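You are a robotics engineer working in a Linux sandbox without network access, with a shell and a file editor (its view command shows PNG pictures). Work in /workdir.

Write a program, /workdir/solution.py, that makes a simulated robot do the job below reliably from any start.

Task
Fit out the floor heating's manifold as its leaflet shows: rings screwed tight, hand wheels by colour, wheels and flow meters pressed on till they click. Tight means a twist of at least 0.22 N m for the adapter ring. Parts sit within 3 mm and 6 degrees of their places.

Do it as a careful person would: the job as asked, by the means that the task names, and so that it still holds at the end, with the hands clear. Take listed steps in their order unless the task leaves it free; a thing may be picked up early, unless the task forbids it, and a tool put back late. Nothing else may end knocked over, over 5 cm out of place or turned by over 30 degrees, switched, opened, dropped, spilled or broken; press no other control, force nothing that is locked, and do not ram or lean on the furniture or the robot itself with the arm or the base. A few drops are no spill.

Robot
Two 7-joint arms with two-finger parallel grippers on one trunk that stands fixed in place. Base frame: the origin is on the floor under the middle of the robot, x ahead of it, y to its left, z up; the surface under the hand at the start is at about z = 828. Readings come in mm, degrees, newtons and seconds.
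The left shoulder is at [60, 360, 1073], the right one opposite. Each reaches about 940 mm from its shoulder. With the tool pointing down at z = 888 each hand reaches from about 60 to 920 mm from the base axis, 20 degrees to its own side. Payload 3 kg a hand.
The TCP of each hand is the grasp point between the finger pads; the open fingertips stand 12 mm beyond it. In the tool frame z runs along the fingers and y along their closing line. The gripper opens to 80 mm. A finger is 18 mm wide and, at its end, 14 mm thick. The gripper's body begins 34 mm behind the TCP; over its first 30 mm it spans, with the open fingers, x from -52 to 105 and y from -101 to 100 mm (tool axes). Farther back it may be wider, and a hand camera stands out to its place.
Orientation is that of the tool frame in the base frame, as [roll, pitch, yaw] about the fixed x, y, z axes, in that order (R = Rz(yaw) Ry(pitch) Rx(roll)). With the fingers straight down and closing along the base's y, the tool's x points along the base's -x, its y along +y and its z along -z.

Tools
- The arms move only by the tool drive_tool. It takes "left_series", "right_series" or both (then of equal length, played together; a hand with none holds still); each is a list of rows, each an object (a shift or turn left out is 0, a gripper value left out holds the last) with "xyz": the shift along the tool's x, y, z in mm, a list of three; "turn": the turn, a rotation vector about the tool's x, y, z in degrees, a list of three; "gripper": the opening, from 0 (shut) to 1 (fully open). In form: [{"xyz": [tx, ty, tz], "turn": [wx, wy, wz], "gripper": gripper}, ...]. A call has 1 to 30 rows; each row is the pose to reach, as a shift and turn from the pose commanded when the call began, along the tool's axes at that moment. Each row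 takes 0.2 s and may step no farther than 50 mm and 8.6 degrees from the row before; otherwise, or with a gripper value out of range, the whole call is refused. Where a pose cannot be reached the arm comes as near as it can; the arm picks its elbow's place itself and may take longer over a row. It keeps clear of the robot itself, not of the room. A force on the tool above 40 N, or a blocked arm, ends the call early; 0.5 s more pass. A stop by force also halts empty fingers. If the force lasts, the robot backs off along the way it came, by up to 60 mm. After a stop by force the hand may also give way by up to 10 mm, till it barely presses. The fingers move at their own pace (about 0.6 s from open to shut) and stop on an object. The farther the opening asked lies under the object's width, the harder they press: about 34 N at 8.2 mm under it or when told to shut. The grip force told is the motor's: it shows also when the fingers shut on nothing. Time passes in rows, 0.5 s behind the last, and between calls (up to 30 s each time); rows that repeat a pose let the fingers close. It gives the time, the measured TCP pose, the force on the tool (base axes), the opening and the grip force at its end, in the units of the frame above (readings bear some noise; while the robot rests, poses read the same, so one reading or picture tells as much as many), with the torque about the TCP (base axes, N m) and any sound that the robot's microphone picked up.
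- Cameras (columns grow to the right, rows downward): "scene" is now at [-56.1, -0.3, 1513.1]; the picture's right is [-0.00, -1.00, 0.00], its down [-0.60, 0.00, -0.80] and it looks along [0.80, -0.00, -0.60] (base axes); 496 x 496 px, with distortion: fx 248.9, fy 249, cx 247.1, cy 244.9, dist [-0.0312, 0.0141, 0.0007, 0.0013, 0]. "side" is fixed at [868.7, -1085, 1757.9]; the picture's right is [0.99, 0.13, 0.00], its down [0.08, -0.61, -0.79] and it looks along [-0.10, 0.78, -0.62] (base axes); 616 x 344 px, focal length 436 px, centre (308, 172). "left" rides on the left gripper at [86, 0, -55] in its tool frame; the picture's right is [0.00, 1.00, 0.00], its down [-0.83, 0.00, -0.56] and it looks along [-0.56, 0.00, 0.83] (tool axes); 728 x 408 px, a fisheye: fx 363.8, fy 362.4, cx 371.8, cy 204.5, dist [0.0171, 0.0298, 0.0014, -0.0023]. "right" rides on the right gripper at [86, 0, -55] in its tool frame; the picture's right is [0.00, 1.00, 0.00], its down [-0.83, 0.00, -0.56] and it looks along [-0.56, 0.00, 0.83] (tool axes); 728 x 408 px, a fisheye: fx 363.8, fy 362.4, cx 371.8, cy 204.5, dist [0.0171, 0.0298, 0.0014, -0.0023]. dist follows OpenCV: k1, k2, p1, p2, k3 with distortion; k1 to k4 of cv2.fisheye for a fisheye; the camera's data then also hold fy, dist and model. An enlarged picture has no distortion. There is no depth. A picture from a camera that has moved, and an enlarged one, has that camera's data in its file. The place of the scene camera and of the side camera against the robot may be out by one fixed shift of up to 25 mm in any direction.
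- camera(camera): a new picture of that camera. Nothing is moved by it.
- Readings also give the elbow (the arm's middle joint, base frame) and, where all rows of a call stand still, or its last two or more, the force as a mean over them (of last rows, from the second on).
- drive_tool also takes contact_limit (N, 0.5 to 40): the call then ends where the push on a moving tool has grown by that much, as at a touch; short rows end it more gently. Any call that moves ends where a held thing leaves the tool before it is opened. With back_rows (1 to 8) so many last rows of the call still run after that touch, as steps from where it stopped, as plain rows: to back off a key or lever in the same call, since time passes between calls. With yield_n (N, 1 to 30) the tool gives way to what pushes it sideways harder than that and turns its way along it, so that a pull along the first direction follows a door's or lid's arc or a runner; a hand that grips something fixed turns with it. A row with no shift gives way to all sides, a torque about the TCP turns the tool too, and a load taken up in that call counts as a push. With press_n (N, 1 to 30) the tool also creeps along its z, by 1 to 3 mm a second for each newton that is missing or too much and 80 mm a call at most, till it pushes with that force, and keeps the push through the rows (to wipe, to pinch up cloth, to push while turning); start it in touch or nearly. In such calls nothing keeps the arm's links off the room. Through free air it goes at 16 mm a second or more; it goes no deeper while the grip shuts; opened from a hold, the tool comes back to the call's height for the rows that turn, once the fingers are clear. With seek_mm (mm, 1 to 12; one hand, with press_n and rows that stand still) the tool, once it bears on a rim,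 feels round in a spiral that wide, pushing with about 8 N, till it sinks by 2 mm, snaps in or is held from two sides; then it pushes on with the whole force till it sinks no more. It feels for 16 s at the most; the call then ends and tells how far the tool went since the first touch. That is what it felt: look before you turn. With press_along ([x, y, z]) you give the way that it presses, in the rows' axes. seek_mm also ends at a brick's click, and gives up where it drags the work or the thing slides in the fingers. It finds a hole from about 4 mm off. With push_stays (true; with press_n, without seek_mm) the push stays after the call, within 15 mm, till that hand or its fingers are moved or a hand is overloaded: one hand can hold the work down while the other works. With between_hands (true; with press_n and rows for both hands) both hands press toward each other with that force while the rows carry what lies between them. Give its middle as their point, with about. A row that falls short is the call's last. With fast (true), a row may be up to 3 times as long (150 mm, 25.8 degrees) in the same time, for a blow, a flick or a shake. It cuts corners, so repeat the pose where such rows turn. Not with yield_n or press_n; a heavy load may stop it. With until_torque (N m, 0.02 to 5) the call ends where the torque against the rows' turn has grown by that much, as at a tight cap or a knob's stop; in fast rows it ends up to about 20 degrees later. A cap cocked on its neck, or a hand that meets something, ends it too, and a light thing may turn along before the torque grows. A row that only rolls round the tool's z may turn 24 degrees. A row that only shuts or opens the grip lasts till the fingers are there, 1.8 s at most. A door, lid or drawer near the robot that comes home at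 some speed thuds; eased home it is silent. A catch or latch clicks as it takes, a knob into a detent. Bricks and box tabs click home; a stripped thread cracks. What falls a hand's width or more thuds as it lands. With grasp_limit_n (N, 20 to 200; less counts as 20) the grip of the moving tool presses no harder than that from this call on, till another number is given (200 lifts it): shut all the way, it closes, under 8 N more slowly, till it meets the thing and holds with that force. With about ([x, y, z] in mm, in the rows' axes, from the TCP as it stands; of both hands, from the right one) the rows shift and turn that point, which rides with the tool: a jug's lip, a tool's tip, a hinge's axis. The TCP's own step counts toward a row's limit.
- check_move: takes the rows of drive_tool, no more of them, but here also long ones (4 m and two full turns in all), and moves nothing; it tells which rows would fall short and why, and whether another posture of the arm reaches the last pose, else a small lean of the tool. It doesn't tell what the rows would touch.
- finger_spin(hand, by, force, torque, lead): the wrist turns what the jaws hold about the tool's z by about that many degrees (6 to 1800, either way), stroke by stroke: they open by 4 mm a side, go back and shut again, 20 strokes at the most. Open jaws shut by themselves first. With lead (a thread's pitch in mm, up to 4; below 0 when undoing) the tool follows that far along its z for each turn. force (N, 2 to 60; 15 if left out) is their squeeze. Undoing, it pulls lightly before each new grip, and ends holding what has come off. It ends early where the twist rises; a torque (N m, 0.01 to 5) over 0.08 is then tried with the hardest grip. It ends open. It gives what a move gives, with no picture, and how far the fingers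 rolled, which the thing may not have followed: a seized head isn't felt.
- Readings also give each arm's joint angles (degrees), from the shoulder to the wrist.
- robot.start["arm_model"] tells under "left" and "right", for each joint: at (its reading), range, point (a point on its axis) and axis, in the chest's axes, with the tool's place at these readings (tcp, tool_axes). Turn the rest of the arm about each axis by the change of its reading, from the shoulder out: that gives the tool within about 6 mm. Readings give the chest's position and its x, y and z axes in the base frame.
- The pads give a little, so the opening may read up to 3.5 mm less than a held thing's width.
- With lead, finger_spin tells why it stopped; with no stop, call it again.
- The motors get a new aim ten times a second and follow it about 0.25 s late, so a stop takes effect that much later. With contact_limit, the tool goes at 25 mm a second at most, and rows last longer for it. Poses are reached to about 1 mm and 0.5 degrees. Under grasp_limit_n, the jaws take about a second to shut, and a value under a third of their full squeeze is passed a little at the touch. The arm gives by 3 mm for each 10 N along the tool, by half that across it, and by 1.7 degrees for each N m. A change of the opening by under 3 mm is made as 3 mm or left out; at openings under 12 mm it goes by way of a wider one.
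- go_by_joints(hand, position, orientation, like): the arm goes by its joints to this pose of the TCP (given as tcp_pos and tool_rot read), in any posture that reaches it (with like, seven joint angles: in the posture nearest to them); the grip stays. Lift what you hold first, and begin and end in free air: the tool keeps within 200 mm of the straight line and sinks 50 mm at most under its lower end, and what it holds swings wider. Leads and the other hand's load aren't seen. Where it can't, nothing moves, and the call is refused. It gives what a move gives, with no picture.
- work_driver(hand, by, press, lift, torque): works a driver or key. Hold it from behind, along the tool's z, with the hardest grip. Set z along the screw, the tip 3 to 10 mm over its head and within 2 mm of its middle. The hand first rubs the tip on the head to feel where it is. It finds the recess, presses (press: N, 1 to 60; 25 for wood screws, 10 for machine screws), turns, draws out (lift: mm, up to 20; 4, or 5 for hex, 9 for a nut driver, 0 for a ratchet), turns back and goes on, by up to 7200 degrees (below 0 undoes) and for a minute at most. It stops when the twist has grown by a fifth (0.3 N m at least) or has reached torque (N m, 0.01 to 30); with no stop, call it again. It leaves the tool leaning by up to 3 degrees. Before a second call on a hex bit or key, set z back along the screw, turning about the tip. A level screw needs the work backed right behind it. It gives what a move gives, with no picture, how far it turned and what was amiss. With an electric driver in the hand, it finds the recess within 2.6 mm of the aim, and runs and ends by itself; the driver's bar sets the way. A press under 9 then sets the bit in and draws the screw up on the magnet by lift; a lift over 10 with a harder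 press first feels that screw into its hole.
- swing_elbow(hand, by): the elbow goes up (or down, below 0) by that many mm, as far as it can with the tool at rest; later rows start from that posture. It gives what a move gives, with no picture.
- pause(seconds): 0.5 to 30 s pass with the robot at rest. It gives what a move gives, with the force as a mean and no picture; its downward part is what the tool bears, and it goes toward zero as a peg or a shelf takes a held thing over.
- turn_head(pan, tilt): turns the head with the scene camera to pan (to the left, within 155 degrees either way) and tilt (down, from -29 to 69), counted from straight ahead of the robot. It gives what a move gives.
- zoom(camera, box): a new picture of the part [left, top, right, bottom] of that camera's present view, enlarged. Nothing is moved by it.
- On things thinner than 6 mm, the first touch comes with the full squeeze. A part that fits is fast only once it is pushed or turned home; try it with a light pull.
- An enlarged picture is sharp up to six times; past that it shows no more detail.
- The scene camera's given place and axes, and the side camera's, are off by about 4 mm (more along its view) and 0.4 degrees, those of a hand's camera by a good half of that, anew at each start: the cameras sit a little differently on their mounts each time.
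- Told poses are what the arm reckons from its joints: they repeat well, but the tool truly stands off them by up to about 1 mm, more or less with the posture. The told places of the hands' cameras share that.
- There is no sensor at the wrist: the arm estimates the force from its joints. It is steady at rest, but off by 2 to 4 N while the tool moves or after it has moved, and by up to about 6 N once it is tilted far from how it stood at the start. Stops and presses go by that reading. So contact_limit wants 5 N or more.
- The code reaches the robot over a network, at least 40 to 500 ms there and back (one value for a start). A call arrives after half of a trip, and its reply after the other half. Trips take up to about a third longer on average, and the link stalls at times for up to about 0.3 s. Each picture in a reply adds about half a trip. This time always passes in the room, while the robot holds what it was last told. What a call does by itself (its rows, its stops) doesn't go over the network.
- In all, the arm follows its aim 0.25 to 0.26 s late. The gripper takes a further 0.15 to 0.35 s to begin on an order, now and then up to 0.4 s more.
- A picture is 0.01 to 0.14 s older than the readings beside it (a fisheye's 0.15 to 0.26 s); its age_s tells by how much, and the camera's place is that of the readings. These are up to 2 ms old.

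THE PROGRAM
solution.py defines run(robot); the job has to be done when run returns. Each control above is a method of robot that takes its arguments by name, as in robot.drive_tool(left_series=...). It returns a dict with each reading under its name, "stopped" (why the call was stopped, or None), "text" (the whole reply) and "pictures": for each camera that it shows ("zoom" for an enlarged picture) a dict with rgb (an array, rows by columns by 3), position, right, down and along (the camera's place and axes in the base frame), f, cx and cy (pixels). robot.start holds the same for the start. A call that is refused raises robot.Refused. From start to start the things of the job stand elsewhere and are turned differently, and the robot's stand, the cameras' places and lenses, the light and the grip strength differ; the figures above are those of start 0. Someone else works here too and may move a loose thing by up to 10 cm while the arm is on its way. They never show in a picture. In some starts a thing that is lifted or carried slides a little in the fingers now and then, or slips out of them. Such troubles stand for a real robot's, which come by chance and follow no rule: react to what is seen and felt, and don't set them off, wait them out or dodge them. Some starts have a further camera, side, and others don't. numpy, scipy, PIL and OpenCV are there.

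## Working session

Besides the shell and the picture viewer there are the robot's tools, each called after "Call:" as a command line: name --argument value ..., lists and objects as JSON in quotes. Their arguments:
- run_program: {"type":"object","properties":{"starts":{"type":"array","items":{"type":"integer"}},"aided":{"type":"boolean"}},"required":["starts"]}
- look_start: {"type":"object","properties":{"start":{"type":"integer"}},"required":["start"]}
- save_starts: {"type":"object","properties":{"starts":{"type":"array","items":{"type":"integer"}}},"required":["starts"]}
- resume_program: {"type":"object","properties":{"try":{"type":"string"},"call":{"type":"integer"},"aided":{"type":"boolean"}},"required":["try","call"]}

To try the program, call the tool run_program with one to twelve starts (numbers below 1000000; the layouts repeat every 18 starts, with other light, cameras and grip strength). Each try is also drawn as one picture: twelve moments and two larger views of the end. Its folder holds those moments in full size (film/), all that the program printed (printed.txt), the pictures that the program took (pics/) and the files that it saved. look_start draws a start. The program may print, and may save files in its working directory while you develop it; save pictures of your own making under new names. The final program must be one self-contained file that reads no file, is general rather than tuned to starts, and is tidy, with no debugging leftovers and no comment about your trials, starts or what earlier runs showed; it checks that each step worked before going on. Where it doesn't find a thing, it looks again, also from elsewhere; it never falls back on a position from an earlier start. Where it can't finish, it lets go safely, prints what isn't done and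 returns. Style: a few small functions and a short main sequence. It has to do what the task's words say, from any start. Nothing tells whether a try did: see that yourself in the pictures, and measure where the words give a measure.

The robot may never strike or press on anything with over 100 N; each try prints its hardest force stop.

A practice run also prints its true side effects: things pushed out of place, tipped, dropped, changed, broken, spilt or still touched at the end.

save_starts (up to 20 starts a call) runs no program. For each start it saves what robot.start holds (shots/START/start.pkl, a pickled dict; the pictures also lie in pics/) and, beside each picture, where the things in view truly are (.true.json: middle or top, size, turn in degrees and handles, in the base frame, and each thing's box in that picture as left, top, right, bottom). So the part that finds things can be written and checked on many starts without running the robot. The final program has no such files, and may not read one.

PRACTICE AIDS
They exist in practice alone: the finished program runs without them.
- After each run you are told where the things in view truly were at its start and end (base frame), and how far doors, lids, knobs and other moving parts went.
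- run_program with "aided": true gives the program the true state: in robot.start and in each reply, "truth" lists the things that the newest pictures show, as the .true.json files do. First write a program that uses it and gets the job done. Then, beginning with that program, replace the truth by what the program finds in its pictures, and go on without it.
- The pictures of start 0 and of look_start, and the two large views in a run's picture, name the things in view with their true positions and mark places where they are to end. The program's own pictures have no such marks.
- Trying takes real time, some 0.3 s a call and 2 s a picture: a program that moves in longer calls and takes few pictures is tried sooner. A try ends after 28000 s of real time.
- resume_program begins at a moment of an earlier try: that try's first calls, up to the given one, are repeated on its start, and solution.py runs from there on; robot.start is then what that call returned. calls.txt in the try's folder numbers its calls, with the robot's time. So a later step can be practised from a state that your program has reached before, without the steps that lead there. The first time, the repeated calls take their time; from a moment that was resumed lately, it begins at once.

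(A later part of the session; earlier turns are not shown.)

```bash
cd /workdir && cat src/5_plan.py
```

```text
# --------------------------------------------------------------------------------- planning

PAD = ((0, -6), (0, 12), (14.5, 12), (14.5, -6))  # outlines: outward from the jaw, along the tool
FINGER = ((0, -6), (14.5, -2), (27, -22), (27, -36), (8, -36))
TOP, MARGIN = 7, 8  # columns of a block
TOO_DEAR = 50.0
STEEPEST = 60.0  # lean of a hand
HOVER = 65.0  # from this high over its goal the hand comes straight down
BEHIND = {  # room that is left to other things: from how far back, how far to the left, how high
    "manifold": [(100, 200, 50), (185, 200, 260)],
    "green tray": [(154, 55, 260), (139, 300, 25), (224, 300, 260)],
    "white tray": [(117, 190, 35), (147, 190, 60), (199, 190, 260)]}


@lru_cache(maxsize=200)
def hand_balls(width):
    """Balls (x, y, z, radius) in the tool's frame that cover the hand and its camera."""
    finger = np.vstack([grid((-9.5, 9.5, 5), (0, 14.5, 4), (12, 12, 1)),
                        grid((-9.5, 9.5, 2), (0, 14.5, 2), (-2, 5, 2)),
                        grid((-9.5, 9.5, 2), (21, 21, 1), (-12, -12, 1)),
                        grid((-9.5, 9.5, 2), (27, 27, 1), (-22, -22, 1))]) + width / 2 * Y
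    points = np.vstack([finger, finger * [1, -1, 1],
                        grid((-20, 20, 4), (-101, 101, 15), (-34, -34, 1)),
                        grid((-32, 32, 2), (-101, 101, 9), (-100, -60, 2)),
                        grid((-52, -52, 1), (-30, 30, 6), (-83, -47, 2))])
    return np.vstack([np.column_stack([points, np.zeros(len(points))]),
                      [[92, 0, -66, 21], [55, 0, -80, 20], [0, 0, -130, 46], [0, 0, -190, 48]]])


def part_balls(part, count=8):
    heights = np.linspace(0, part.shape.height - 1e-3, count)
    return np.array([[*part.at(h), part.shape.radius_at(h)] for h in heights])


def carried(balls, pose):
    return np.column_stack([balls[:, :3] @ pose.axes.T + pose.origin, balls[:, 3]])


def block(centre, along, half, top, radius=0.0, margin=6.0, slope=0.0):
    """An upright box with rounded corners, of which a margin should stay free."""
    return [*centre[:2], *unit(along * FLAT + 1e-9 * X)[:2], *half, radius, top, margin, slope]


def box(stand, xs, ys, height, margin=6.0, slope=0.0):
    return block(stand.place(np.mean(xs), np.mean(ys), 0), stand.axes[:, 0],
                 (np.ptp(xs) / 2, np.ptp(ys) / 2), COUNTER + height, 0.0, margin, slope)


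def part_blocks(part):
    sine, blocks = np.linalg.norm(part.axis[:2]), []
    for low, high, r0, r1, _ in part.shape.bands:
        radius = max(r0, r1)
        top = max(part.at(low)[2], part.at(high)[2]) + radius * sine
        blocks.append(block(part.at((low + high) / 2), part.axis,
                            ((high - low) / 2 * sine, radius * sine), top, radius * (1 - sine)))
    return blocks


def tray_blocks(tray):
    x, y = tray.HALF
    rims = [box(tray, (s * x, s * (x - 4)), (-y, y), tray.RIM, 3) for s in (-1, 1)]
    rims += [box(tray, (-x, x), (s * y, s * (y - 4)), tray.RIM, 3) for s in (-1, 1)]
    return [box(tray, (-x, x), (-y, y), tray.FLOOR, 2), *rims,
            *(blocks for cup in tray.cups() for blocks in part_blocks(cup))]


def blocks_behind(stand):
    return [box(stand, (near, 500), (-195, left), height, 12)
            for near, left, height in BEHIND[stand.name]]


def manifold_blocks(manifold):
    bars = [box(manifold, (x - half, x + half), (-end, end), height + half)
            for x, height in manifold.BARS for half, end in ((17, 148), (12, 163))]
    feet = [box(manifold, (-78, 78), (side * 110, side * 140), 7) for side in (-1, 1)]
    return [*bars, *feet, box(manifold, (-53, 59), (-140, 140), 8),
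            *(blocks for part in manifold.parts() for blocks in part_blocks(part))]


def leaflet_blocks(corner):
    return [box(corner, (0, 152), (0, 400), 255, 16, 1.7), box(corner, (0, 192), (0, 400), 5),
            box(corner, (152, 192), (50, 400), 120, 16)]


def gaps(balls, blocks):
    """How far each ball is from each block."""
    x, y, dx, dy, long, wide, radius, top, _, slope = blocks.T
    x, y = balls[:, :1] - x, balls[:, 1:2] - y
    along, across = x * dx + y * dy, abs(y * dx - x * dy) - wide
    over = (balls[:, 2:3] - top + slope * np.maximum(long - along, 0)) / np.hypot(1, slope)
    return apart(apart(abs(along) - long, across) - radius, over) - balls[:, 3:]


def apart(a, b):
    return np.where((a > 0) & (b > 0), np.hypot(a, b), np.maximum(a, b))


def crowding(balls, blocks):
    """The cost of coming as near to the blocks as the balls do."""
    blocks = blocks[blocks[:, TOP] + 2 * blocks[:, MARGIN] > (balls[:, 2] - balls[:, 3]).min()]
    lack = np.maximum(1 - gaps(balls, blocks).min(0) / blocks[:, MARGIN], 0)
    return float(np.sum(6 * lack ** 2 + 4 * lack ** 4 + 30 * np.maximum(lack - 1, 0)))


@dataclass(eq=False)
class Option:
    """A pose of the hand, with the width of what it grips and how much wider the jaws open."""
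    pose: Pose
    cost: float = 0.0
    span: float = 0.0
    slack: float = 0.0
    held: Part = None

    @property
    def opening(self):
        return self.span + self.slack


def awkwardness(arm, pose):
    """Upright hands are liked best, with the camera towards the robot."""
    outward = unit((pose.origin - arm.chain.shoulder) * FLAT + 400 * X)
    missed = sum(pose.resembles(miss) for miss in arm.misses)
    return (pose.lean / 30) ** 2 + 0.5 * (1 + pose.axes[:, 0] @ outward) + 8 * missed


def strain(arm, pose, blocks):
    """The cost of the arm's posture at a pose."""
    chain = arm.chain
    if np.linalg.norm(pose.place(0, 0, -207) - chain.shoulder) > 810:
        return np.inf
    leg = chain.leg(arm.park, pose, arm.park_joints, stride=4)
    track = leg and chain.track([pose, pose.shifted(HOVER * UP)], leg[1][-1])
    if not track:
        return np.inf
    room = np.minimum(track - chain.low, chain.high - track).min(0)
    return 4 * np.sum(np.maximum(1 - room / 16, 0) ** 2) + crowding(chain.wrist(track[0]), blocks)


def catches(option, blocks):
    """Whether anything but the part and what bears it is between the fingertips."""
    if not option.held:
        return False
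    core = carried(part_balls(option.held, 20) * [1, 1, 1, 0], option.pose)
    others = blocks[gaps(core, blocks).min(0) > -1]
    swept = grid((-9, 9, 5), (-option.opening / 2, option.opening / 2, 21), (7, 12, 2), (0, 0, 1))
    return gaps(carried(swept, option.pose), others).min() < -0.3


def cheapest(arm, options, blocks, limit=TOO_DEAR):
    """The option that suits the arm and the room best, with its whole cost; or None."""
    rated = [replace(option, cost=option.cost + awkwardness(arm, option.pose))
             for option in options if option.cost < limit and option.pose.lean < STEEPEST]
    best = None
    for option in sorted(rated, key=lambda option: option.cost):
        if option.cost < limit:
            option.cost += crowding(carried(hand_balls(option.opening), option.pose), blocks)
        if option.cost < limit:
            option.cost += strain(arm, option.pose, blocks) + 20 * catches(option, blocks)
        if option.cost < limit:
            best, limit = option, option.cost
    return best


def slanted_grasps(part):
    """Grasps from the part's upper end, after which it can be set down upright."""
    frame, options = rotation(swing(UP, part.axis)), []
    for spin, slant in itertools.product(range(0, 360, 12), (0, 12, 24, 36, 45, 51, -24, -45, -51)):
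        axes = frame @ tool_axes(bearing(part.axis) + spin, slant)
        if abs(axes[2, 1]) > 0.25 or axes[2, 2] > -0.6:
            continue
        for tips, bite in itertools.product(part.shape.grips, (9, 6.5) if part.tilt > 30 else (0,)):
            span = 2 * part.shape.radius_at(tips + 4)
            lift = unit(UP - part.axis[2] * part.axis) * (part.tilt > 30)
            origin = (part.at(tips + pad_reach(-part.axis @ axes))
                      + lift * (pad_reach(-lift @ axes) - bite))
            pose = Pose(origin, axes)
            cost = 3 * part.shape.grips.index(tips) + (bite == 6.5)
            options += [Option(pose, cost + dear, span, slack, part.seen_from(pose))
                        for slack, dear in ((16, 0), (8, 2))]
    return options


def pad_reach(direction):
    """How far the pads extend from the TCP in a direction of the tool's frame."""
    return 9 * abs(direction[0]) + max(12 * direction[2], -6 * direction[2])


def pinches(part):
    """Grasps from above, however skew, with which a fallen part can be moved and turned.

    One that stands on its head is taken aslant, so that it can be laid on its side.
    """
    height, side, options = part.shape.height, cross_axes(part.axis, UP)[0], []
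    rays = np.array([turn(part.axis, angle) @ side for angle in range(0, 360, 15)])
    skin = np.vstack([ball[:3] + ball[3] * rays for ball in part_balls(part, 40)])
    leans = (-57, -51, 2) if part.tilt > 150 else (-50, 50, 5)
    for yaw, lean, tip in grid((0, 345, 24), leans, (-14, 14, 3)):
        heading = bearing(part.axis) + yaw
        axes = turn(turn(UP, heading) @ X, tip) @ tool_axes(heading, lean)
        lowest = pad_reach(-axes[2]) + 3 * axes[2, 2]
        for h, bite in grid((8, height - 8, round(height / 11)), (4, 9, 3)):
            pose = Pose(part.at(h) - 3 * axes[:, 2] + (lowest - bite) * UP, axes)
            x, y, _ = pose.local(skin).T
            between_pads, amid_pads = y[abs(x) < 9.5], y[abs(x) < 5]
            if len(amid_pads):
                span = np.ptp(between_pads)
                pose = pose.shifted((between_pads.min() + span / 2) * axes[:, 1])
                cost = ((9 - bite) ** 2 / 5 + span - np.ptp(amid_pads) + abs(h - height / 2) / 12
                        + 3 * abs(axes[:, 1] @ part.axis))
                options += [Option(pose, cost + dear, round(span), slack, part.seen_from(pose))
                            for slack, dear in ((14, 0), (7, 2))]
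    return options


def placements(grasp, target):
    """The poses at which what a grasp holds is at the target."""
    aligned = rotation(swing(grasp.held.axis, target.axis))
    turned = [turn(target.axis, spin) @ aligned for spin in range(0, 360, 10)]
    return [replace(grasp, pose=Pose(target.foot - axes @ grasp.held.foot, axes), cost=0, slack=10)
            for axes in turned]


def ring_grips(arm, ring, blocks):
    """Grips on a ring, each with the cost of turning the hand by 45 degrees either way."""
    point, options = ring.at(RING.proud + 14.5), []
    for heading, lean in itertools.product((-20, 0, 20), range(0, 31, 5)):
        middle, *ends = (Option(Pose(point, tool_axes(heading + turned, lean)), lean / 10, 35, 11)
                         for turned in (0, -45, 45))
        ends = [cheapest(arm, [end], blocks) for end in ends]
        if all(ends):
            options.append(replace(middle, cost=max(end.cost for end in ends)))
    return options


def hooks(manifold):
    """Poses with the open fingers behind the manifold's front bar."""
    heading = bearing(manifold.axes[:, 0])
    return [Option(Pose(manifold.place(Manifold.FRONT + 38, 0, z), tool_axes(heading, lean)),
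                   (z - 40) / 4, Arm.OPEN) for z in (40, 44, 48) for lean in (0, 7, 14)]


def viewpoints(point, distance, heading=0.0):
    """Poses from which the camera has a point in the middle of its free view."""
    options = []
    for turned, lean, farther in itertools.product((0, -20, 20, -45, 45), (0, 12, 24), (0, 40, 90)):
        axes, far = tool_axes(heading + turned, lean), distance + farther
        cost = (turned / 15) ** 2 + (lean / 15) ** 2 + farther / 20
        options.append(Option(Pose(point - axes @ [-0.2 * far, 0, far], axes), cost, Arm.OPEN))
    return options


def detours(arm, goal):
    """Ever more roundabout ways to a pose, as lists of stops."""
    def aloft(pose):
        inward = unit((arm.chain.shoulder - pose.origin) * FLAT)
        return pose.shifted(back * inward - right * Y + max(height - pose.origin[2], 0) * UP)

    for height, back, right in ((0, 0, 0), (1020, 0, 0), (1020, 50, 0), (1000, 0, 70),
                                (1060, 120, 0), (1060, 50, 120), (1110, 50, 0), (1110, 200, 80)):
        start, end = aloft(arm.pose), aloft(goal)
        yield [start, end, goal]
        yield [start, Pose(end.origin, start.axes), end, goal]
        yield [start, Pose(start.origin, end.axes), end, goal]
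    home = arm.park
    yield [start, Pose(home.origin, start.axes), home, Pose(home.origin, end.axes), end, goal]


def way_through(arm, stops):
    poses, track = [arm.pose], [arm.joints]
    for stop in stops:
        if not np.allclose(stop.place(50, 50, 0), poses[-1].place(50, 50, 0), atol=0.2):
            leg = arm.chain.leg(poses[-1], stop, track[-1])
            if leg is None:
                return None
            poses, track = poses + leg[0], track + leg[1]
    return poses, track


def free_way(arm, goal, blocks):
    """Poses that lead to the goal and keep off each block, or no nearer to it than its ends."""
    balls = hand_balls(arm.width)
    if arm.held:
        balls = np.vstack([balls, part_balls(arm.held)])
    best, least = None, 0.7
    for way in filter(None, (way_through(arm, stops) for stops in detours(arm, goal))):
        room = np.array([gaps(np.vstack([carried(balls, pose), arm.chain.wrist(joints)]), blocks)
                         for pose, joints in zip(*way)]).min(1)
        wanted = np.minimum(room[[0, -1]].min(0), 25)
        lack = np.max((wanted - room.min(0)) / np.maximum(wanted, 5))
        if lack < least:
            best, least = way[0], lack
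        if lack < 0.1:
            break
    if best is None:
        raise Trouble(f"there is no free way for the {arm.side} hand")
    return best
```

```bash
cd /workdir && cat src/6_job.py; cat log.py; cat build.py
```

```text
# --------------------------------------------------------------------------------- the room

class Bench:
    """What is known of the things on the counter, and how the hands get about among them."""
    CLOSE, NEAR, FAR = 115.0, 135.0, 225.0  # from where a part, the manifold, a tray are looked at
    PROPPED = (62, 46, 31, 112)  # tilts of a part that leans on something

    def __init__(self, robot):
        self.left, self.right = self.arms = Arm(robot, "left"), Arm(robot, "right")
        self.fixtures, self.manifold, self.home, self.trays = [], None, None, {}
        self.loose = {arm: [] for arm in self.arms}
        self.supplies = {self.left: (INSERT, RING), self.right: (*WHEELS.values(), METER)}
        self.colours = ()
        self.chance = np.random.default_rng(0)  # so that a second search looks from elsewhere

    def blocks(self):
        blocks = self.fixtures + (manifold_blocks(self.manifold) if self.manifold else [])
        blocks += sum(map(tray_blocks, self.trays.values()), [])
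        return np.array(blocks + sum(map(part_blocks, sum(self.loose.values(), [])), []))

    def keeper(self, shape):
        """The arm on whose side the tray with the parts of a shape is."""
        return self.left if shape in self.supplies[self.left] else self.right

    def other(self, arm):
        return self.right if arm is self.left else self.left

    def in_tray(self, point):
        return any(tray.holds(point) for tray in self.trays.values())

    def floor_at(self, point):
        return COUNTER + Tray.FLOOR * self.in_tray(point)

    def choose(self, arm, options, purpose):
        option = cheapest(arm, options, self.blocks())
        if option is None:
            raise Trouble(f"the {arm.side} hand finds no room to {purpose}")
        arm.aim = option.pose
        return option

    def move(self, arm, goal, width=None):
        arm.bend_elbow()
        arm.follow(free_way(arm, goal, self.blocks()), width)

    def park(self, arm):
        if np.linalg.norm(arm.pose.origin - arm.park.origin) > 10:
            self.move(arm, arm.park)

    def unwind(self, arm):
        """An upper arm that has wound itself far round leaves few ways open, so turn it back."""
        if abs(arm.joints[2] - arm.park_joints[2]) > 50:
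            self.park(arm)
            arm.go_by_joints(arm.park, arm.park_joints)

    def travel(self, arm, goal, width=None):
        self.park(self.other(arm))
        self.move(arm, goal, width)

    def view(self, arm, point, distance, heading=0.0):
        pose = self.choose(arm, viewpoints(point, distance, heading), "look").pose
        self.travel(arm, pose, None if arm.held else Arm.OPEN)
        return arm.look()

    def search(self, arm, guess):
        """Find the manifold or a tray, looking from other places if need be."""
        for shift in (0 * X, 130 * Y, -130 * Y, -110 * X, 110 * X):
            view = self.view(arm, guess.origin + shift + 20 * UP, self.FAR)
            stand = find_stand(view, guess.shifted(shift), (150, 150))
            if stand.score > 1.1:
                return stand
        raise Trouble(f"the {guess.name} is nowhere to be seen")

    def view_manifold(self, arm, heading=0.0, station=None):
        """Look at the manifold from nearby, and note where it is now."""
        across = 0 if station is None else 0.6 * Manifold.ACROSS[station]
        for farther in (0, 20, 40):
            view = self.view(arm, self.manifold.place(0, across, 70), self.NEAR + farther, heading)
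            seen = refit_stand(view, self.manifold, 8)
            if seen.score > 1.0:
                self.manifold = refit_stand(view, seen, 2)
                return view
            self.manifold = self.search(arm, self.manifold)
        raise Trouble("the manifold cannot be made out")

    def view_tray(self, arm):
        for _ in range(3):
            view = self.view(arm, self.trays[arm].origin, self.FAR)
            seen = refit_stand(view, self.trays[arm], 9)
            if seen.score > 1.1:
                self.trays[arm] = seen
                return view
            self.trays[arm] = self.search(arm, self.trays[arm])
        raise Trouble(f"the {self.trays[arm].name} cannot be made out")

    def calibrate(self, arm):
        """Learn how the hand's camera sits on its mount, and how it tints what it sees."""
        samples = []
        for heading in (0, 20, -20, 40, -40):
            view = self.view(arm, self.manifold.place(0, 0, 70), self.NEAR, heading)
            fix, score = camera_fix(view.picture, arm.pose, arm.width)
            if score > 1.4:
                samples.append((fix, tint_of(view.picture)))
            if len(samples) == 3:
                arm.fix, arm.tint = np.median(samples, 0)
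                return
        raise Trouble(f"the {arm.side} camera does not show the fingers")

    def read_colours(self, arm):
        for heading in (0, 15, -15, 30, -30):
            colours = label_colours(self.view_manifold(arm, heading), self.manifold)
            if set(colours) == set(WHEELS):
                return colours
        raise Trouble("the colours of the stations cannot be told apart")

    def get_bearings(self):
        self.fixtures = [block(0 * X, X, (3000, 3000), COUNTER, margin=2)]
        for arm in self.arms:
            arm.go(arm.park)
        self.manifold = self.search(self.left, Manifold(np.array([720, 0, COUNTER]), np.eye(3)))
        self.fixtures += blocks_behind(self.manifold)
        self.home = self.manifold.origin
        for arm, name, y in ((self.right, "white tray", -325), (self.left, "green tray", 320)):
            self.calibrate(arm)
            self.colours = self.read_colours(arm)
            guess = Tray(self.manifold.origin + [-20, y, 0], np.eye(3), name=name)
            self.trays[arm] = self.search(arm, guess)
            self.fixtures += blocks_behind(self.trays[arm])
        view = self.view_tray(self.left)
        self.fixtures += leaflet_blocks(find_leaflet(view, self.trays[self.left]))

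    def missing(self, shape):
        wanted = 1 if shape in WHEELS.values() else 4
        return wanted - sum(fitted is shape for fitted, _ in self.manifold.fitted)

    def screens(self, arm):
        """The fixed things that may hide some of a loose part."""
        return self.trays[arm].cups() + self.manifold.ends()

    def sightings(self, arm, view, shape, centre, reach, most, odd_tilts=()):
        """What may be loose parts in a picture, leaving out the manifold and other things."""
        def bare(point):
            if not self.in_tray(point):
                ray = view.eye - point
                point = point + ray * (COUNTER + shape.radius / 2 - point[2]) / ray[2]
            return gaps(np.linspace([*point, 2], [*view.eye, 2], 60), solids).min() > 0

        solids = np.array(self.fixtures + manifold_blocks(self.manifold))
        for end in self.manifold.ends():
            view.hide(outline(end, view.eye)[:, :3])
        points = glimpses(view, shape, centre * FLAT + self.floor_at(centre) * UP, reach)
        tilts = shape.tilts + odd_tilts
        return [recognise(view, shape, point, self.floor_at, self.screens(arm), tilts)
                for point in list(filter(bare, points))[:most]]

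    def note_parts(self, arm, parts, leniency, most):
        """Add the likelier of the parts to those that are known, up to so many of each shape."""
        for part in sorted(parts, key=lambda part: part.shape.doubt - part.score):
            if (part.score > leniency * part.shape.doubt
                    and len(self.known(arm, part.shape)) < most(part.shape)
                    and all(np.linalg.norm(other.middle - part.middle) > 13
                            for other in self.loose[arm])):
                self.loose[arm].append(part)

    def known(self, arm, shape):
        return [part for part in self.loose[arm] if part.shape is shape]

    def inspect(self, arm, shape, eye):
        """Look from nearby at those parts that lie or are not plain to see.

        One that is out of its tray is looked at from the side from which the eye has seen it.
        """
        parts = self.known(arm, shape)
        for part in parts:
            if part.tilt > 30 or part.score < shape.doubt + 0.35:
                heading = 0 if self.in_tray(part.middle) else bearing(part.middle - eye)
                view = self.view(arm, part.middle, self.CLOSE, heading)
                self.loose[arm].remove(part)
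                seen = self.sightings(arm, view, shape, part.middle, (20, 20), 2, self.PROPPED)
                self.note_parts(arm, seen, 1, lambda _: len(parts))

    def survey(self, arm, shape):
        """The loose parts of a shape: in their tray, or else anywhere about it."""
        view, centre = self.view_tray(arm), self.trays[arm].origin
        self.loose[arm], inward = [], -np.sign(arm.chain.shoulder[1]) * Y
        seen = [part for kind in filter(self.missing, self.supplies[arm]) for part in
                self.sightings(arm, view, kind, centre, (112, 140), self.missing(kind) + 2)]
        self.note_parts(arm, seen, 0.72, self.missing)
        self.inspect(arm, shape, view.eye)
        for shift in (-50 * X, 170 * inward, -130 * inward, 80 * X, 330 * inward - 50 * X):
            if not self.known(arm, shape):
                point = centre + shift + self.chance.uniform(-40, 40, 3) * FLAT
                with suppress(Trouble):
                    view = self.view(arm, point, self.FAR - 30, self.chance.uniform(-30, 30))
                    seen = self.sightings(arm, view, shape, point, (130, 170), 4)
                    self.note_parts(arm, seen, 0.6, lambda _: 3)
                    self.inspect(arm, shape, view.eye)
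        return self.known(arm, shape)


# --------------------------------------------------------------------------------- the work

class Fitter(Bench):
    """Takes the parts from their trays and puts them on the manifold."""
    TOPPLING = 100.0  # let go at this tilt, a part that stood on its head settles on its side
    DRAW = 42.0  # the manifold is moved no farther than this

    def grasps_for(self, arm, parts, station):
        """Grasps with which a part can also be brought to its seat, the cost of that included."""
        blocks, seatings, grasps = self.blocks(), {}, []
        for grasp in sum(map(slanted_grasps, parts), []):
            key = tuple(np.round([*grasp.held.axis * 20, *grasp.held.foot / 4]))
            if key not in seatings:
                seat = self.manifold.seat(grasp.held.shape, station)
                seatings[key] = cheapest(arm, placements(grasp, seat), blocks)
            if seatings[key]:
                grasps.append(replace(grasp, cost=grasp.cost + seatings[key].cost))
        return grasps

    def fetch(self, arm, shape, station):
        """Pick up a part for a station; one that is awkward to take is first laid down anew."""
        keeper = self.keeper(shape)
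        for bother in (10, 20, 35, TOO_DEAR):
            parts = self.survey(keeper, shape) or self.survey(keeper, shape)
            grasp = cheapest(arm, self.grasps_for(arm, parts, station), self.blocks())
            helps = (help_ for part in parts if part.tilt > 30 or arm is not keeper
                     for help_ in (pinches(part) if part.tilt > 30 else slanted_grasps(part)))
            limit = grasp.cost - bother if grasp else TOO_DEAR
            help_ = limit > 0 and cheapest(keeper, helps, self.blocks(), limit)
            if help_:
                self.pick(keeper, help_, narrowest=8)
                self.lay_down(keeper, arm)
            elif grasp:
                return self.pick(arm, grasp, narrowest=grasp.span - 3.7)
            else:
                break
        if not any(self.in_tray(part.middle) for part in parts):
            with suppress(Trouble):
                self.draw_manifold()  # this uncovers what has rolled under a bar
        raise Trouble(f"no {shape.name} can be {'taken hold of' if parts else 'found'}")

    def pick(self, arm, grasp, narrowest):
        """Look at the part once more from above, grip it and lift it."""
        planned, arm.aim = grasp.held.carried_by(grasp.pose), grasp.pose
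        keeper = self.keeper(planned.shape)
        loose = self.loose[keeper]
        part = min(loose, key=lambda part: np.linalg.norm(part.middle - planned.middle))
        screens = [other for other in loose if other is not part] + self.screens(keeper)
        self.travel(arm, grasp.pose.shifted(HOVER * UP), Arm.OPEN)
        seen = refit_part(arm.look(), part, 4, screens)
        if seen.score < 0.8 * part.shape.doubt or np.linalg.norm(seen.foot - part.foot) > 5:
            raise Trouble(f"the {part.shape.name} is no longer where it was")
        matrix = turn(UP, bearing(seen.axis) - bearing(part.axis))
        pose = grasp.pose.moved(matrix, seen.foot - matrix @ part.foot)
        arm.come_down(pose, 45, grasp.opening)
        jammed = arm.set_jaws(0)["stopped"]
        if jammed or not narrowest < arm.width < grasp.span + 2.5:
            arm.release(grasp.opening)
            raise Trouble(f"the fingers have not got the {part.shape.name}")
        arm.held, arm.grasp, arm.attempts_left = grasp.held, grasp, 2
        loose.remove(part)
        arm.go(pose.shifted(HOVER * UP))

    def spots(self, arm, shape, tilt):
        """Places in its tray where a part could wait for an arm, the roomiest of each heading."""
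        blocks, tray, spots = self.blocks(), self.trays[self.keeper(shape)], []
        blocks = blocks[blocks[:, TOP] > COUNTER + Tray.FLOOR + 2]
        for turned in (0, 30, -30, 90, -90, 180) if tilt else (0,):
            parts = []
            for x, y in grid((-50, 50, 5), (-90, 90, 7)):
                point = tray.place(x, y, Tray.FLOOR)
                axis = turn(UP, bearing(arm.chain.shoulder - point) + turned) @ turn(Y, tilt) @ UP
                foot = point - shape.height / 2 * axis * FLAT + shape.sag(tilt) * UP
                parts.append(Part(shape, foot, axis))
            parts.sort(key=lambda part: -gaps(part_balls(part), blocks).min())
            spots += parts[:8 if tilt else 20]
        return spots

    def lay_down(self, arm, taker):
        """Put the held part where it is easy for the taker to pick up, or else where it was."""
        arm.check_load(self.view(arm, self.trays[arm].origin, self.NEAR + 30))
        blocks, options = self.blocks(), []
        for tilt in np.minimum(arm.held.shape.tilts, self.TOPPLING):
            if abs(tilt_of(-arm.held.axis) - tilt) < STEEPEST:
                for spot in self.spots(taker, arm.held.shape, tilt):
                    later = cheapest(taker, slanted_grasps(spot), blocks, TOO_DEAR / 2)
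                    dear = later.cost if later else TOO_DEAR / 2
                    options += [replace(way, cost=dear) for way in placements(arm.load, spot)]
        pose = arm.aim = (cheapest(arm, options, blocks) or arm.grasp).pose
        self.travel(arm, pose.shifted(HOVER * UP))
        arm.go(pose.shifted(15 * UP))
< truncated lines 293-360 >
        def cost(arm):
            option = cheapest(arm, options(arm), self.blocks())
            if option is None:
                return np.inf
            return option.cost + np.linalg.norm(option.pose.origin - arm.chain.shoulder) / 20

        arm = min(self.arms, key=cost)
        self.choose(arm, options(arm), purpose)
        return arm

    def screw_tight(self, station):
        """Run a ring down in strokes, with a grip that slips at well over the twist wanted."""
        def grips(arm):
            return ring_grips(arm, self.manifold.seat(RING, station), self.blocks())

        arm = self.best_arm(grips, "screw the ring")
        self.view_manifold(arm, 0, station)
        grip, tight = self.choose(arm, grips(arm), "screw the ring"), False
        self.travel(arm, grip.pose.shifted(HOVER * UP), grip.opening)
        arm.come_down(grip.pose, 25)
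        for stroke in range(24):
            arm.regrip(grip.pose.heading + 45, grip.opening, 30)
            if abs(arm.width - grip.span) > 3:
                raise Trouble("the fingers have not got the ring")
            if stroke >= 13 and not tight:
                tight = arm.drive(arm.circling(42, 6), until_torque=0.3)["stopped"]
                continue
            arm.drive(arm.circling(90, 23, LEAD / 4 * (stroke < 10)), fast=True)
            if tight:
                return arm.let_go(grip.opening)
        raise Trouble("the ring does not come tight")

    def bring_near(self):
        """Draw the manifold nearer if its back row is hard to reach."""
        if any(np.linalg.norm((spigot.foot - arm.chain.shoulder) * FLAT) > 890
               for spigot in self.manifold.parts()[:4] for arm in self.arms):
            self.draw_manifold()

    def draw_manifold(self):
        """Pull the manifold by its front bar, till it is a little way from where it was found."""
        arm = self.best_arm(lambda _: hooks(self.manifold), "draw the manifold near")
        for tries_left in reversed(range(8)):
            self.view_manifold(arm)
            back = -self.manifold.axes[:, 0]
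            pull = self.DRAW - np.linalg.norm(self.manifold.origin - self.home)
            if pull < 5 or not tries_left:
                return
            pose = self.choose(arm, hooks(self.manifold), "draw the manifold near").pose
            self.travel(arm, pose.shifted(HOVER * UP), Arm.OPEN)
            arm.come_down(pose, HOVER)
            arm.feel_to(pose.shifted((pull + 15) * back + 10 * UP), 30)
            arm.shift(-12 * back)
            drawn = max(pose.origin[0] - arm.pose.origin[0], 0)
            self.manifold = self.manifold.shifted(drawn * back)
            arm.go(arm.pose.shifted(HOVER * UP))

    def persist(self, step, *arguments):
        """Do a step; after a mishap get the hands clear and try it again."""
        for tries_left in reversed(range(9)):
            try:
                return step(*arguments)
            except Trouble as trouble:
                print(f"Mishap: {trouble}.")
                for arm in self.arms:
                    with suppress(Trouble):
                        arm.get_clear()
                        self.unwind(arm)
                if not tries_left:
                    raise

    def steps(self):
        """The leaflet's steps in their order: a name, a method and its arguments."""
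        def fitting(shape, station):
            return f"{shape.name} at station {station + 1}", self.fit, shape, station

        return [*(fitting(shape, k) for shape in (INSERT, RING) for k in (3, 2, 1, 0)),
                *((f"tightening at station {k + 1}", self.screw_tight, k) for k in range(4)),
                *(fitting(WHEELS[colour], k) for k, colour in enumerate(self.colours)),
                *(fitting(METER, k) for k in range(4))]

    def clear_away(self):
        """Lay down whatever is still held, and take the hands away."""
        for arm in self.arms:
            with suppress(Trouble):
                if arm.held:
                    self.persist(self.lay_down, arm, arm)
            with suppress(Trouble):
                self.park(arm)


def run(robot):
    job, todo = Fitter(robot), [("the whole job",)]
    try:
        job.persist(job.get_bearings)
        todo = job.steps()
        with suppress(Trouble):
            job.persist(job.bring_near)
        while todo:
            job.persist(*todo[0][1:])
            todo.pop(0)
    except Trouble as trouble:
        print(f"Stopped, because {trouble}. Not done: {', '.join(step[0] for step in todo)}.")
    job.clear_away()
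# ---- dev logging
import time as _t, traceback as _tb, pickle as _pk, os as _os, sys as _sys, json as _js
np.set_printoptions(precision=1, suppress=True, linewidth=200)
_LOG = open("log.txt", "w"); _S = dict(n=0, clock=0, depth=0)
def _log(*a): print(f"[{_S['n']:4d} {_S['clock']:4.0f}]" + "  " * _S['depth'], *a, file=_LOG, flush=True)
def _d(x):
    if isinstance(x, Option): return f"<opt {x.cost:.1f} at {x.pose.origin} h{x.pose.heading:.0f} lean{x.pose.lean:.0f} span{x.span:.0f}+{x.slack:.0f}>"
    if isinstance(x, Part): return f"<{x.shape.name} {x.foot} t{x.tilt:.0f} b{bearing(x.axis):.0f} s{x.score:.2f}>"
    if isinstance(x, Pose): return f"<{x.origin} y{bearing(x.axes[:,0]):.1f} s{x.score:.2f}>"
    if isinstance(x, Arm): return x.side
    if isinstance(x, Shape): return x.name
    if isinstance(x, View): return "view"
    if isinstance(x, (list, tuple)): return "[" + " ".join(map(_d, x[:6])) + "]"
    if isinstance(x, float): return f"{x:.2f}"
    return str(x)[:60]
def _wrap(cls, name, after=None, before=True):
    if not hasattr(cls, name): return
    f = getattr(cls, name)
    def g(self, *a, **k):
        if before: _log(name, *map(_d, a)); _S['depth'] += 1
        try: r = f(self, *a, **k)
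        except Trouble as e:
            if not getattr(e, 'told', 0): e.told = 1; _log("TROUBLE", e, _S.get('last', '').replace('\n', ' | ') if 'get there' in str(e) else ''); _S['drops'] or print("TROUBLE", _S['n'], name, str(e)[:70])
            raise
        finally: _S['depth'] -= before
        if after and not (name == 'sightings' and a[4][0] == 112): _log(" =" if before else name, after(self, r, *a))
        return r
    g.__name__ = name
    setattr(cls, name, g)
for _n in "fit pick lay_down put_in screw_tight bring_near draw_manifold".split(): _wrap(Fitter, _n)
_wrap(Arm, "press_home", lambda s, r: f"{s.pose.origin} F{s.force}", False)
_wrap(Arm, 'feel_in', None, False)
for _n in "fetch confirm get_bearings".split(): _wrap(Fitter, _n, None, False)
_wrap(Arm, "get_clear", None, False)
_wrap(Bench, "view_manifold", lambda s, r, *a: _d(s.manifold), False)
_wrap(Bench, "search", lambda s, r, *a: _d(r), False)
_wrap(Bench, "calibrate", lambda s, r, a: f"{a.fix} tint {a.tint.round(2).tolist()}", False)
_wrap(Bench, "survey", lambda s, r, a, sh: " ".join(f"{p.shape.name[:3]}{p.foot[:2].round()}t{p.tilt:.0f}:{p.score:.2f}" for p in s.loose[a]), False)
_wrap(Bench, "sightings", lambda s, r, a, v, sh, c, reach, *x: " ".join(f"{p.shape.name[:3]}{p.middle[:2].round()}t{p.tilt:.0f}b{bearing(p.axis):.0f}:{p.score:.2f}" for p in r) + f" r{reach[0]}", False)
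_wrap(Arm, "feel_to", lambda s, r, g, *a: f"{r} miss {s.pose.origin - g.origin} F{s.force}", False)
_wrap(Arm, "set_jaws", lambda s, r, *a: f"{float(a[0]):.0f} w{s.width} F{s.force}", False)
_fit_part, _choose, _persist = fit_part, Bench.choose, Fitter.persist
def fit_part(view, part, *a, **k):
    r = _fit_part(view, part, *a, **k)
    who = _sys._getframe(1).f_code.co_name
    if who == "refit_part": who = _sys._getframe(2).f_code.co_name
    if who in ("pick", "confirm", "check_aim"): _log(f"see/{who} d{r.middle - part.middle} turn {np.linalg.norm(swing(part.axis, r.axis)):.1f} s{r.score:.2f}")
    return r
_refit_held = refit_held
def refit_held(view, part, y):
    r = _refit_held(view, part, y)
    _log(f"see/held d{r.middle - part.middle} foot{r.foot - part.foot} turn {swing(part.axis, r.axis) @ y:.1f} s{r.score:.2f}")
    return r
def _ch(s, arm, o, purpose):
    r = _choose(s, arm, o, purpose)
    if purpose != "look": _log("choose", purpose, _d(r))
    return r
Bench.choose = _ch
_free_way = free_way
def free_way(arm, goal, blocks):
    try: return _free_way(arm, goal, blocks)
    except Trouble:
        _pk.dump((arm.side, arm.joints, arm.pose.origin, arm.pose.axes, arm.width, goal.origin, goal.axes, blocks), open(f"way_{_S['n']}.pkl", "wb")); raise
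_SHAPES = {s.name: s for s in (INSERT, RING, METER, *WHEELS.values())}
def _save(job):
    m = job.manifold; st = lambda p: (p.origin, p.axes)
    plain = {k: v for k, v in vars(job).items() if k not in ('left', 'right', 'arms', 'manifold', 'trays', 'loose', 'supplies', 'strays')}
    _pk.dump(dict(step=_S['step'], n=_S['n'], plain=plain, m=st(m), fitted=[(s.name, k) for s, k in m.fitted], start=_S['start'],
                  trays={a.side: (*st(t), t.name) for a, t in job.trays.items()}, fix={a.side: a.fix for a in job.arms}, tint={a.side: a.tint for a in job.arms}), open(f"ck_{_S['n']}.pkl", "wb"))
def _load(job, c):
    vars(job).update(c['plain'])
    job.manifold = Manifold(*c['m'], fitted=tuple((_SHAPES[n], k) for n, k in c['fitted']))
    for a in job.arms:
        a.tint = c.get('tint', {}).get(a.side, a.tint); a.fix = c['fix'][a.side][:3]; o, ax, col = c['trays'][a.side]; job.trays[a] = Tray(o, ax, name=col)
    if job.home is None: job.home = job.manifold.origin
    for side in _S.get('recal', ()): job.calibrate(getattr(job, side))
def _per(job, step, *a):
    if _sys._getframe(1).f_code.co_name != 'run': return _persist(job, step, *a)
    _S['job'] = job; _S['step'] = _S.get('step', 0) + 1; c = _S.get('ck')
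    if c and _S['step'] == 1: _load(job, c)
    if c and _S['step'] <= c['step']: return
    if _S['step'] > _S.get('until', 99): raise SystemExit
    if _S['drops'] and 11 <= _S['step'] <= 18 and (RING, a[-1]) not in job.manifold.fitted: return _log('-- skipped', _S['step'])
    try: _persist(job, step, *a)
    except Trouble as e:
        if not _S['drops'] and not _S['spots']: raise
        _log("-- GAVE UP step", _S['step'], e); print("GAVE UP", _S['step'], e); return
    _save(job); _log("-- done step", _S['step']); _S['dropped'] = None
Fitter.persist = _per
def _inject(name, k):
    plan = _S.get('drops', {}).get(str(_S.get('step')))
    if name != 'drive_tool' or not plan or 'job' not in _S: return
    for arm in _S['job'].arms:
        rows = k.get(arm.side + '_series')
        if rows and arm.held and len(rows) > 1 and 'xyz' in rows[0]:
            plan[0] -= 1
            if plan[0] == -1:
                i = int(plan[1] * (len(rows) - 1))
                rows += [dict(rows[-1]) for _ in range(8)]
                for n, row in enumerate(rows):
                    if n >= i: row['gripper'] = (arm.width + 7) / 80 if n < i + 4 else 0
                _S['dropped'] = arm.held.shape.name; _log('INJECT drop', arm.pose.origin, '->', arm.pose.place(*rows[i]['xyz']), i, len(rows) - 8)
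_put_in = Fitter.put_in
def _drop_put_in(self, arm, station):
    spot = _S.get('spots', {}).pop(_S['step'], None)
    if spot is not None:
        pose = self.seating(arm, station); held = arm.held.carried_by(pose); blocks = self.blocks()
        for z in range(45, 170, 10):
            goal = pose.shifted(self.manifold.place(*spot, z) - held.middle)
            if crowding(np.vstack([carried(hand_balls(round(arm.width + 10)), goal), carried(part_balls(arm.held), goal)]), blocks) < 0.5 and strain(arm, goal, blocks) < 20: break
        self.travel(arm, goal.shifted(HOVER * UP)); arm.go(goal); _log('INJECT drop', np.array([*spot, z]))
        _S['dropped'] = arm.held.shape.name
        w = arm.width; part, arm.held = arm.held, None; arm.set_jaws(w + 8); arm.go(goal.shifted(HOVER * UP)); arm.held = part; arm.set_jaws(0)
    return _put_in(self, arm, station)
Fitter.put_in = _drop_put_in
class _Robot:
    def __init__(s, r): s._r = r; s.start = _S['start']; s.start.update({k: v for k, v in r.start.items() if k != 'pictures'}); s.Refused = r.Refused
    def __getattr__(s, name):
        def call(**k):
            _inject(name, k)
            r = getattr(s._r, name)(**k); _S['n'] += 1; _S['clock'] = r.get('clock', _S['clock'])
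            h = k.get('hand') or ('left' if 'left_series' in k else 'right')
            extra = [l for l in r['text'].split('\n') if not l.startswith(('left_', 'right_', 'chest', 'head pan', 'clock', 'left joints', 'right joints', 'stopped', 'stops so'))]
            odd = r['stopped'] and 'contact_limit' not in k
            _S['last'] = r['text']
            if name == 'camera' and _S.get('dropped') and r.get('truth'):
                t = [t for t in (r['truth']['things'] if isinstance(r['truth'], dict) else r['truth']) if t['name'] == _S['dropped'] and t['centre'][2] < 900]
                t = [(*map(round, x['centre']), x['tilt']) for x in t]
                if t and t != _S.get('told'): _log('TRUTH', t); _S['told'] = t
            who = {_sys._getframe(i).f_code.co_name for i in (3, 4, 5)}
            if name != 'camera' and (extra or odd or name == 'go_by_joints' or 'press_n' in k or 'press_home' in who or ('draw_manifold' in who and ('shift' in who or 'feel_to' in who)) or 'until_torque' in k):
                _log("*", name, r[h + '_tcp_pos'], r[h + '_tool_rot'], 'F', r[h + '_force'], 'M', r[h + '_moment'], 'w', r[h + '_width'], 'g', r[h + '_grip_force'], 'q4', r[h + '_joint angles'][3], (r['stopped'] or '')[-130:], extra)
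            return r
        return call
_run = run
def run(robot):
    t = _t.time(); _S['start'] = {k: v for k, v in robot.start.items() if k != 'pictures'}
    opt = _js.load(open('/workdir/opt.json'))
    _S['until'] = opt.get('until', 99); _S['recal'] = opt.get('recal', ()); _S['drops'] = opt.get('drops', {})
    if _S['drops'] == 'random':
        g = np.random.default_rng(int(abs(sum(robot.start['left_tcp_pos'])) * 10) + opt.get('seed', 0))
        _S['drops'] = {str(k): [1, g.uniform(0, 0.9)] for k in opt['steps']}; _log(_S['drops'])
    g = np.random.default_rng(int(abs(sum(robot.start['left_tcp_pos'])) * 10) + opt.get('seed', 0))
    _S['spots'] = {k: (g.uniform(-45, 60), (1 if k < 11 else -1) * g.uniform(160, 182)) for k in opt.get('spots', ())}
    if robot.start['clock'] > 0:
        _S['ck'] = c = _pk.load(open('/workdir/runs/' + opt['ck'], 'rb')); _S['start'] = dict(c['start']); _S['n'] = c['n']
    try: _run(_Robot(robot))
    except SystemExit: pass
    except Exception: _log(_tb.format_exc()); print("CRASH", _tb.format_exc()[-400:])
    print("real", round(_t.time() - t), "cpu", round(_t.process_time()), "sim", _S['clock'])
import glob,sys
def build(out='solution.py',extra=None,upto='9'):
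    fs=[f for f in sorted(glob.glob('/workdir/src/[0-9]*.py')) if f.split('/')[-1][0]<=upto]
    s=''.join(open(f).read() for f in fs)
    if extra: s+='\n\n'+open(extra).read()
    open('/workdir/'+out,'w').write(s.rstrip('\n')+'\n')
if __name__=='__main__': build(*sys.argv[1:])
```

```bash
cd /workdir && sed -n 290,364p src/6_job.py; python3 build.py clean.py; python3 lint.py; cat step.py; cat chk.py; cat t72.py
```

```text
        pose = arm.aim = (cheapest(arm, options, blocks) or arm.grasp).pose
        self.travel(arm, pose.shifted(HOVER * UP))
        arm.go(pose.shifted(15 * UP))
        arm.feel_to(pose.shifted(-2 * UP), 5)
        arm.let_go()

    def seating(self, arm, station):
        """The pose of the hand at which the held part rests on its seat."""
        seat = self.manifold.seat(arm.held.shape, station)
        rest = replace(seat, foot=seat.at(seat.shape.proud))
        return self.choose(arm, placements(arm.load, rest), f"fit the {seat.shape.name}").pose

    def check_aim(self, arm, station):
        """A last look that the part is in line with its seat; tell how far it has slid down."""
        view, shape, before = arm.look(), arm.held.shape, arm.held
        arm.check_load(view)
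        slide = before.foot - arm.held.foot
        if np.linalg.norm(np.cross(slide, before.axis)) > 2.2:
            raise Trouble(f"the {shape.name} has shifted in the fingers")
        screens = [arm.held.carried_by(arm.pose), *self.manifold.parts()[8:]]
        spigot = self.manifold.seat(SPIGOT, station)
        in_sight = len(marks_of([spigot], view.eye, screens).edges) > 30
        if shape is INSERT and in_sight and refit_part(view, spigot, 2.5, screens).score < 1:
            raise Trouble(f"there is no spigot under the {shape.name}")
        return slide @ before.axis

    def put_in(self, arm, station):
        """Look at the manifold and the held part, and lower the part into its seat."""
        shape, heading = arm.held.shape, np.clip(self.seating(arm, station).heading, -45, 45)
        arm.check_load(self.view_manifold(arm, heading, station))
        pose, arm.clicked = self.seating(arm, station), False
        self.travel(arm, pose.shifted(HOVER * UP))
        arm.come_down(pose.shifted((shape.depth + 7) * UP), HOVER - shape.depth - 7)
        arm.feel_in(pose.shifted(self.check_aim(arm, station) * UP), shape.depth / 2)

    def confirm(self, arm, shape, station):
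        """See, from one side or another, that the part last fitted is on its seat."""
        for heading in (0, 30, -30):
            view = self.view_manifold(arm, heading, station)
            *others, seat = self.manifold.parts()
            seat = replace(seat, foot=seat.at(0 if shape.clicks else shape.proud))
            if fit_part(view, seat, [1.5 * X, 1.5 * Y], screens=others).score > 0.75:
                return
        self.manifold.fitted = self.manifold.fitted[:-1]
        raise Trouble(f"the {shape.name} is not seen in its place")

    def fitter_for(self, shape, station):
        """The arm to fit a part: its keeper, unless the other reaches the seat far better."""
        arm, grasps = self.keeper(shape), slanted_grasps(self.manifold.seat(shape, station))
        own = cheapest(arm, grasps, self.blocks())
        limit = own.cost - 12 if own else TOO_DEAR
        return self.other(arm) if cheapest(self.other(arm), grasps, self.blocks(), limit) else arm

    def fit(self, shape, station):
        arm = self.fitter_for(shape, station)
        if (shape, station) not in self.manifold.fitted:
            for hand in self.arms:
                if hand.held and (hand is not arm or not hand.attempts_left):
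                    self.lay_down(hand, arm)
            if not arm.held:
                self.fetch(arm, shape, station)
            arm.attempts_left -= 1
            self.put_in(arm, station)
            if shape.clicks:
                arm.press_home()
            self.manifold.fitted += ((shape, station),)
            arm.let_go()
        self.confirm(arm, shape, station)

    def best_arm(self, options, purpose):
        """The arm that has the cheapest of its options, the nearer one being preferred."""
        def cost(arm):
            option = cheapest(arm, options(arm), self.blocks())
            if option is None:
                return np.inf
unused ['__init__', 'run'] Lost 0
long colour_spots 25
long pinches 24
1682 [(665, 101)]
import sys,re
run,step=sys.argv[1],int(sys.argv[2])
L=open(f'runs/{run}/log.txt').read().split('\n')
idx={}
for i,l in enumerate(L):
    m=re.search(r'-- (done step|GAVE UP step|skipped) (\d+)',l)
    if m: idx[int(m.group(2))]=i
a=idx.get(step-1,0); b=idx.get(step,len(L)-1)
pat=sys.argv[3] if len(sys.argv)>3 else '.'
for l in L[a+1:b+1]:
    if re.search(pat,l): print(l[:230])
import sys,glob,re
for d in sorted(glob.glob(f'runs/{sys.argv[1]}_start*')):
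    L=open(d+'/log.txt').read()
    print(d[5:], 'snaps',L.count('snap'),'torque',L.count('torque grew'),'steps',L.count('-- done step'),'troubles',L.count('TROUBLE'),'lay',L.count('lay_down'),'heard',set(re.findall(r"heard: [^']*",L)))
import glob,sys,numpy as np,cv2
from PIL import Image
runs=sorted(glob.glob(f'runs/{sys.argv[1]}_start*'))
ims=[]
for r in runs:
    fs=sorted([f for f in glob.glob(r+'/pics/*.png') if not f.split('/')[-1].startswith('000')],key=lambda f:int(f.split('/')[-1].split('_')[0]))
    im=Image.open(fs[-1]).convert('RGB').crop((200,50,728,250)).resize((528,200),Image.BICUBIC)
    a=np.array(im); cv2.putText(a,r.split('start')[1],(3,16),0,.6,(255,255,0),2); ims.append(a)
cols=3
h,w=ims[0].shape[:2]
W=np.zeros((h*((len(ims)+cols-1)//cols),w*cols,3),np.uint8)
for k,i in enumerate(ims): W[k//cols*h:k//cols*h+h,k%cols*w:k%cols*w+w]=i
Image.fromarray(W).save('pics/z.png')
```

```bash
cd /workdir && python3 step.py 050_start307 21 | cut -c1-260 | head -80
```

```text
[ 816 1306] fit flow meter 2
[ 820 1313]   sightings flo[ 632. -378.]t97b99:1.31 r20
[ 822 1316]   sightings flo[ 697. -393.]t97b-119:1.38 r20
[ 822 1316]   survey flo[ 637. -408.]t97:1.31 flo[ 712. -365.]t97:1.38
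[ 822 1316]   pick right <opt 6.8 at [ 704.2 -394.6  855. ] h-14 lean25 span64+14>
[ 824 1323]     see/pick d[-1.3 -0.6  0. ] turn 0.2 s1.27
[ 828 1328]     feel_to False miss [-0.1  0.1  0.8] F[-3.6 -0.3  1.4]
[ 832 1333]     set_jaws 0 w29.8 F[ 0.3 -3.5  3.2]
[ 833 1334]   lay_down right right
[ 835 1337]     see/held d[-0.2 -0.  -0.4] foot[-0.3 -0.  -0.3] turn -0.0 s-0.00
[ 838 1347]     feel_to True miss [ 0.8  0.1 18.7] F[-2.1 -0.7  2.6]
[ 840 1350]     * drive_tool [649.9, -238.9, 875.3] [-174.4, -1.0, -158.0] F [-4.3, -0.6, 1.4] M [0.21, -0.52, -0.03] w 78.5 g 0.0 q4 115.9  ['heard: thud, thud']
[ 840 1350]     set_jaws 78 w78.5 F[-4.3 -0.6  1.4]
[ 845 1354]   search <[ 728.1 -287.9  828. ] y-13.8 s2.26>
[ 849 1358]   sightings flo[ 637. -341.]t97b83:1.32 r20
[ 849 1358]   survey flo[ 633. -371.]t97:1.32
[ 849 1358]   pick right <opt 25.5 at [ 637.1 -337.9  851.9] h83 lean52 span24+8>
[ 852 1367]     see/pick d[-0.8 -2.   0. ] turn 0.7 s1.52
[ 856 1374]     feel_to True miss [0.2 0.4 3.7] F[-1.1  0.8  2.7]
[ 856 1374]     TROUBLE something is in the way of the right fingers 
[ 857 1375] fit flow meter 2
[ 861 1383]   sightings flo[ 636. -341.]t97b82:1.33 r20
[ 861 1383]   survey flo[ 632. -371.]t97:1.33
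[ 861 1383]   pick right <opt 8.5 at [ 638.9 -341.5  850.1] h-23 lean25 span64+7>
[ 863 1390]     see/pick d[0.2 0.  0. ] turn 0.2 s1.31
[ 867 1396]     feel_to False miss [-0.2  0.4 -0.1] F[-4.1  1.  -0.9]
[ 871 1401]     set_jaws 0 w61.6 F[-2.8  0.4  0.7]
[ 872 1403]   lay_down right right
[ 874 1405]     see/held d[-0.1  0.  -0.3] foot[-0.3  0.  -0.1] turn -0.1 s0.57
[ 877 1416]     feel_to True miss [-0.7 -0.5  1.5] F[-2.8  0.6  1.6]
[ 879 1418]     set_jaws 71 w71.4 F[-1.8 -1.   0.6]
[ 884 1425]   sightings flo[ 731. -277.]t97b161:1.45 r20
[ 884 1425]   survey flo[ 760. -287.]t97:1.45
[ 884 1425]   pick right <opt 7.4 at [ 715.4 -272.1  850.1] h161 lean52 span16+16>
[ 887 1434]     see/pick d[-0.3 -0.7  0. ] turn 1.8 s1.14
[ 890 1439]     feel_to False miss [-0.2  0.4  0.6] F[-1.3 -0.2  1.5]
[ 893 1442]     set_jaws 0 w14.8 F[-1.5 -0.5 -1.5]
[ 894 1444]   put_in right 2
[ 894 1444]     choose fit the flow meter <opt 2.4 at [656.4 -15.  925.3] h50 lean45 span16+10>
[ 897 1450]     view_manifold <[699.4  21.2 828. ] y-2.4 s1.42>
[ 897 1450]     see/held d[ 0.1  0.1 -1.5] foot[ 0.1  0.1 -1.5] turn 0.1 s0.55
[ 897 1450]     choose fit the flow meter <opt 2.4 at [654.7 -14.4 926.3] h40 lean45 span16+10>
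[ 902 1459]     feel_to False miss [-0.2  0.1  0.1] F[-0.6  1.3  1.8]
[ 906 1462]     see/held d[ 0.9  0.8 -0.5] foot[ 0.9  0.8 -0.5] turn 0.1 s0.60
[ 907 1464]     feel_to True miss [ 0.7  0.8 17.9] F[-2.4  1.2  0.6]
[ 908 1465]     * drive_tool [655.2, -13.8, 925.4] [-179.8, 45.7, -139.5] F [-2.2, 1.6, 10.6] M [0.28, -0.37, -0.09] w 14.8 g 33.2 q4 120.6  []
[ 909 1466]   * drive_tool [655.3, -13.8, 925.4] [-179.8, 45.8, -139.5] F [-4.0, 1.4, 14.4] M [0.32, -0.32, -0.07] w 14.8 g 33.4 q4 120.6  []
[ 910 1467]   * drive_tool [655.1, -13.8, 925.2] [-179.6, 46.1, -139.4] F [-3.5, 0.8, 19.1] M [0.39, -0.43, -0.07] w 14.8 g 33.0 q4 120.7  []
[ 911 1468]   * drive_tool [655.5, -13.2, 924.3] [-179.7, 46.1, -139.4] F [-3.7, 2.1, 22.0] M [0.34, -0.31, -0.08] w 14.8 g 33.5 q4 120.6  ['heard: snap']
[ 912 1469]   * drive_tool [655.6, -13.2, 924.4] [-179.7, 45.9, -139.5] F [-1.4, 1.7, 11.6] M [0.32, -0.44, -0.07] w 14.8 g 32.6 q4 120.6  []
[ 912 1469]   press_home [655.6 -13.2 924.4] F[-1.4  1.7 11.6]
[ 914 1472]   set_jaws 32 w31.9 F[-2.7 -0.1  2.4]
[ 917 1477]   view_manifold <[699.3  21.1 828. ] y-2.2 s1.80>
[ 917 1477]   see/confirm d[-0.2  0.4  0. ] turn 0.0 s1.77
[ 917 1477] -- done step 21
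```

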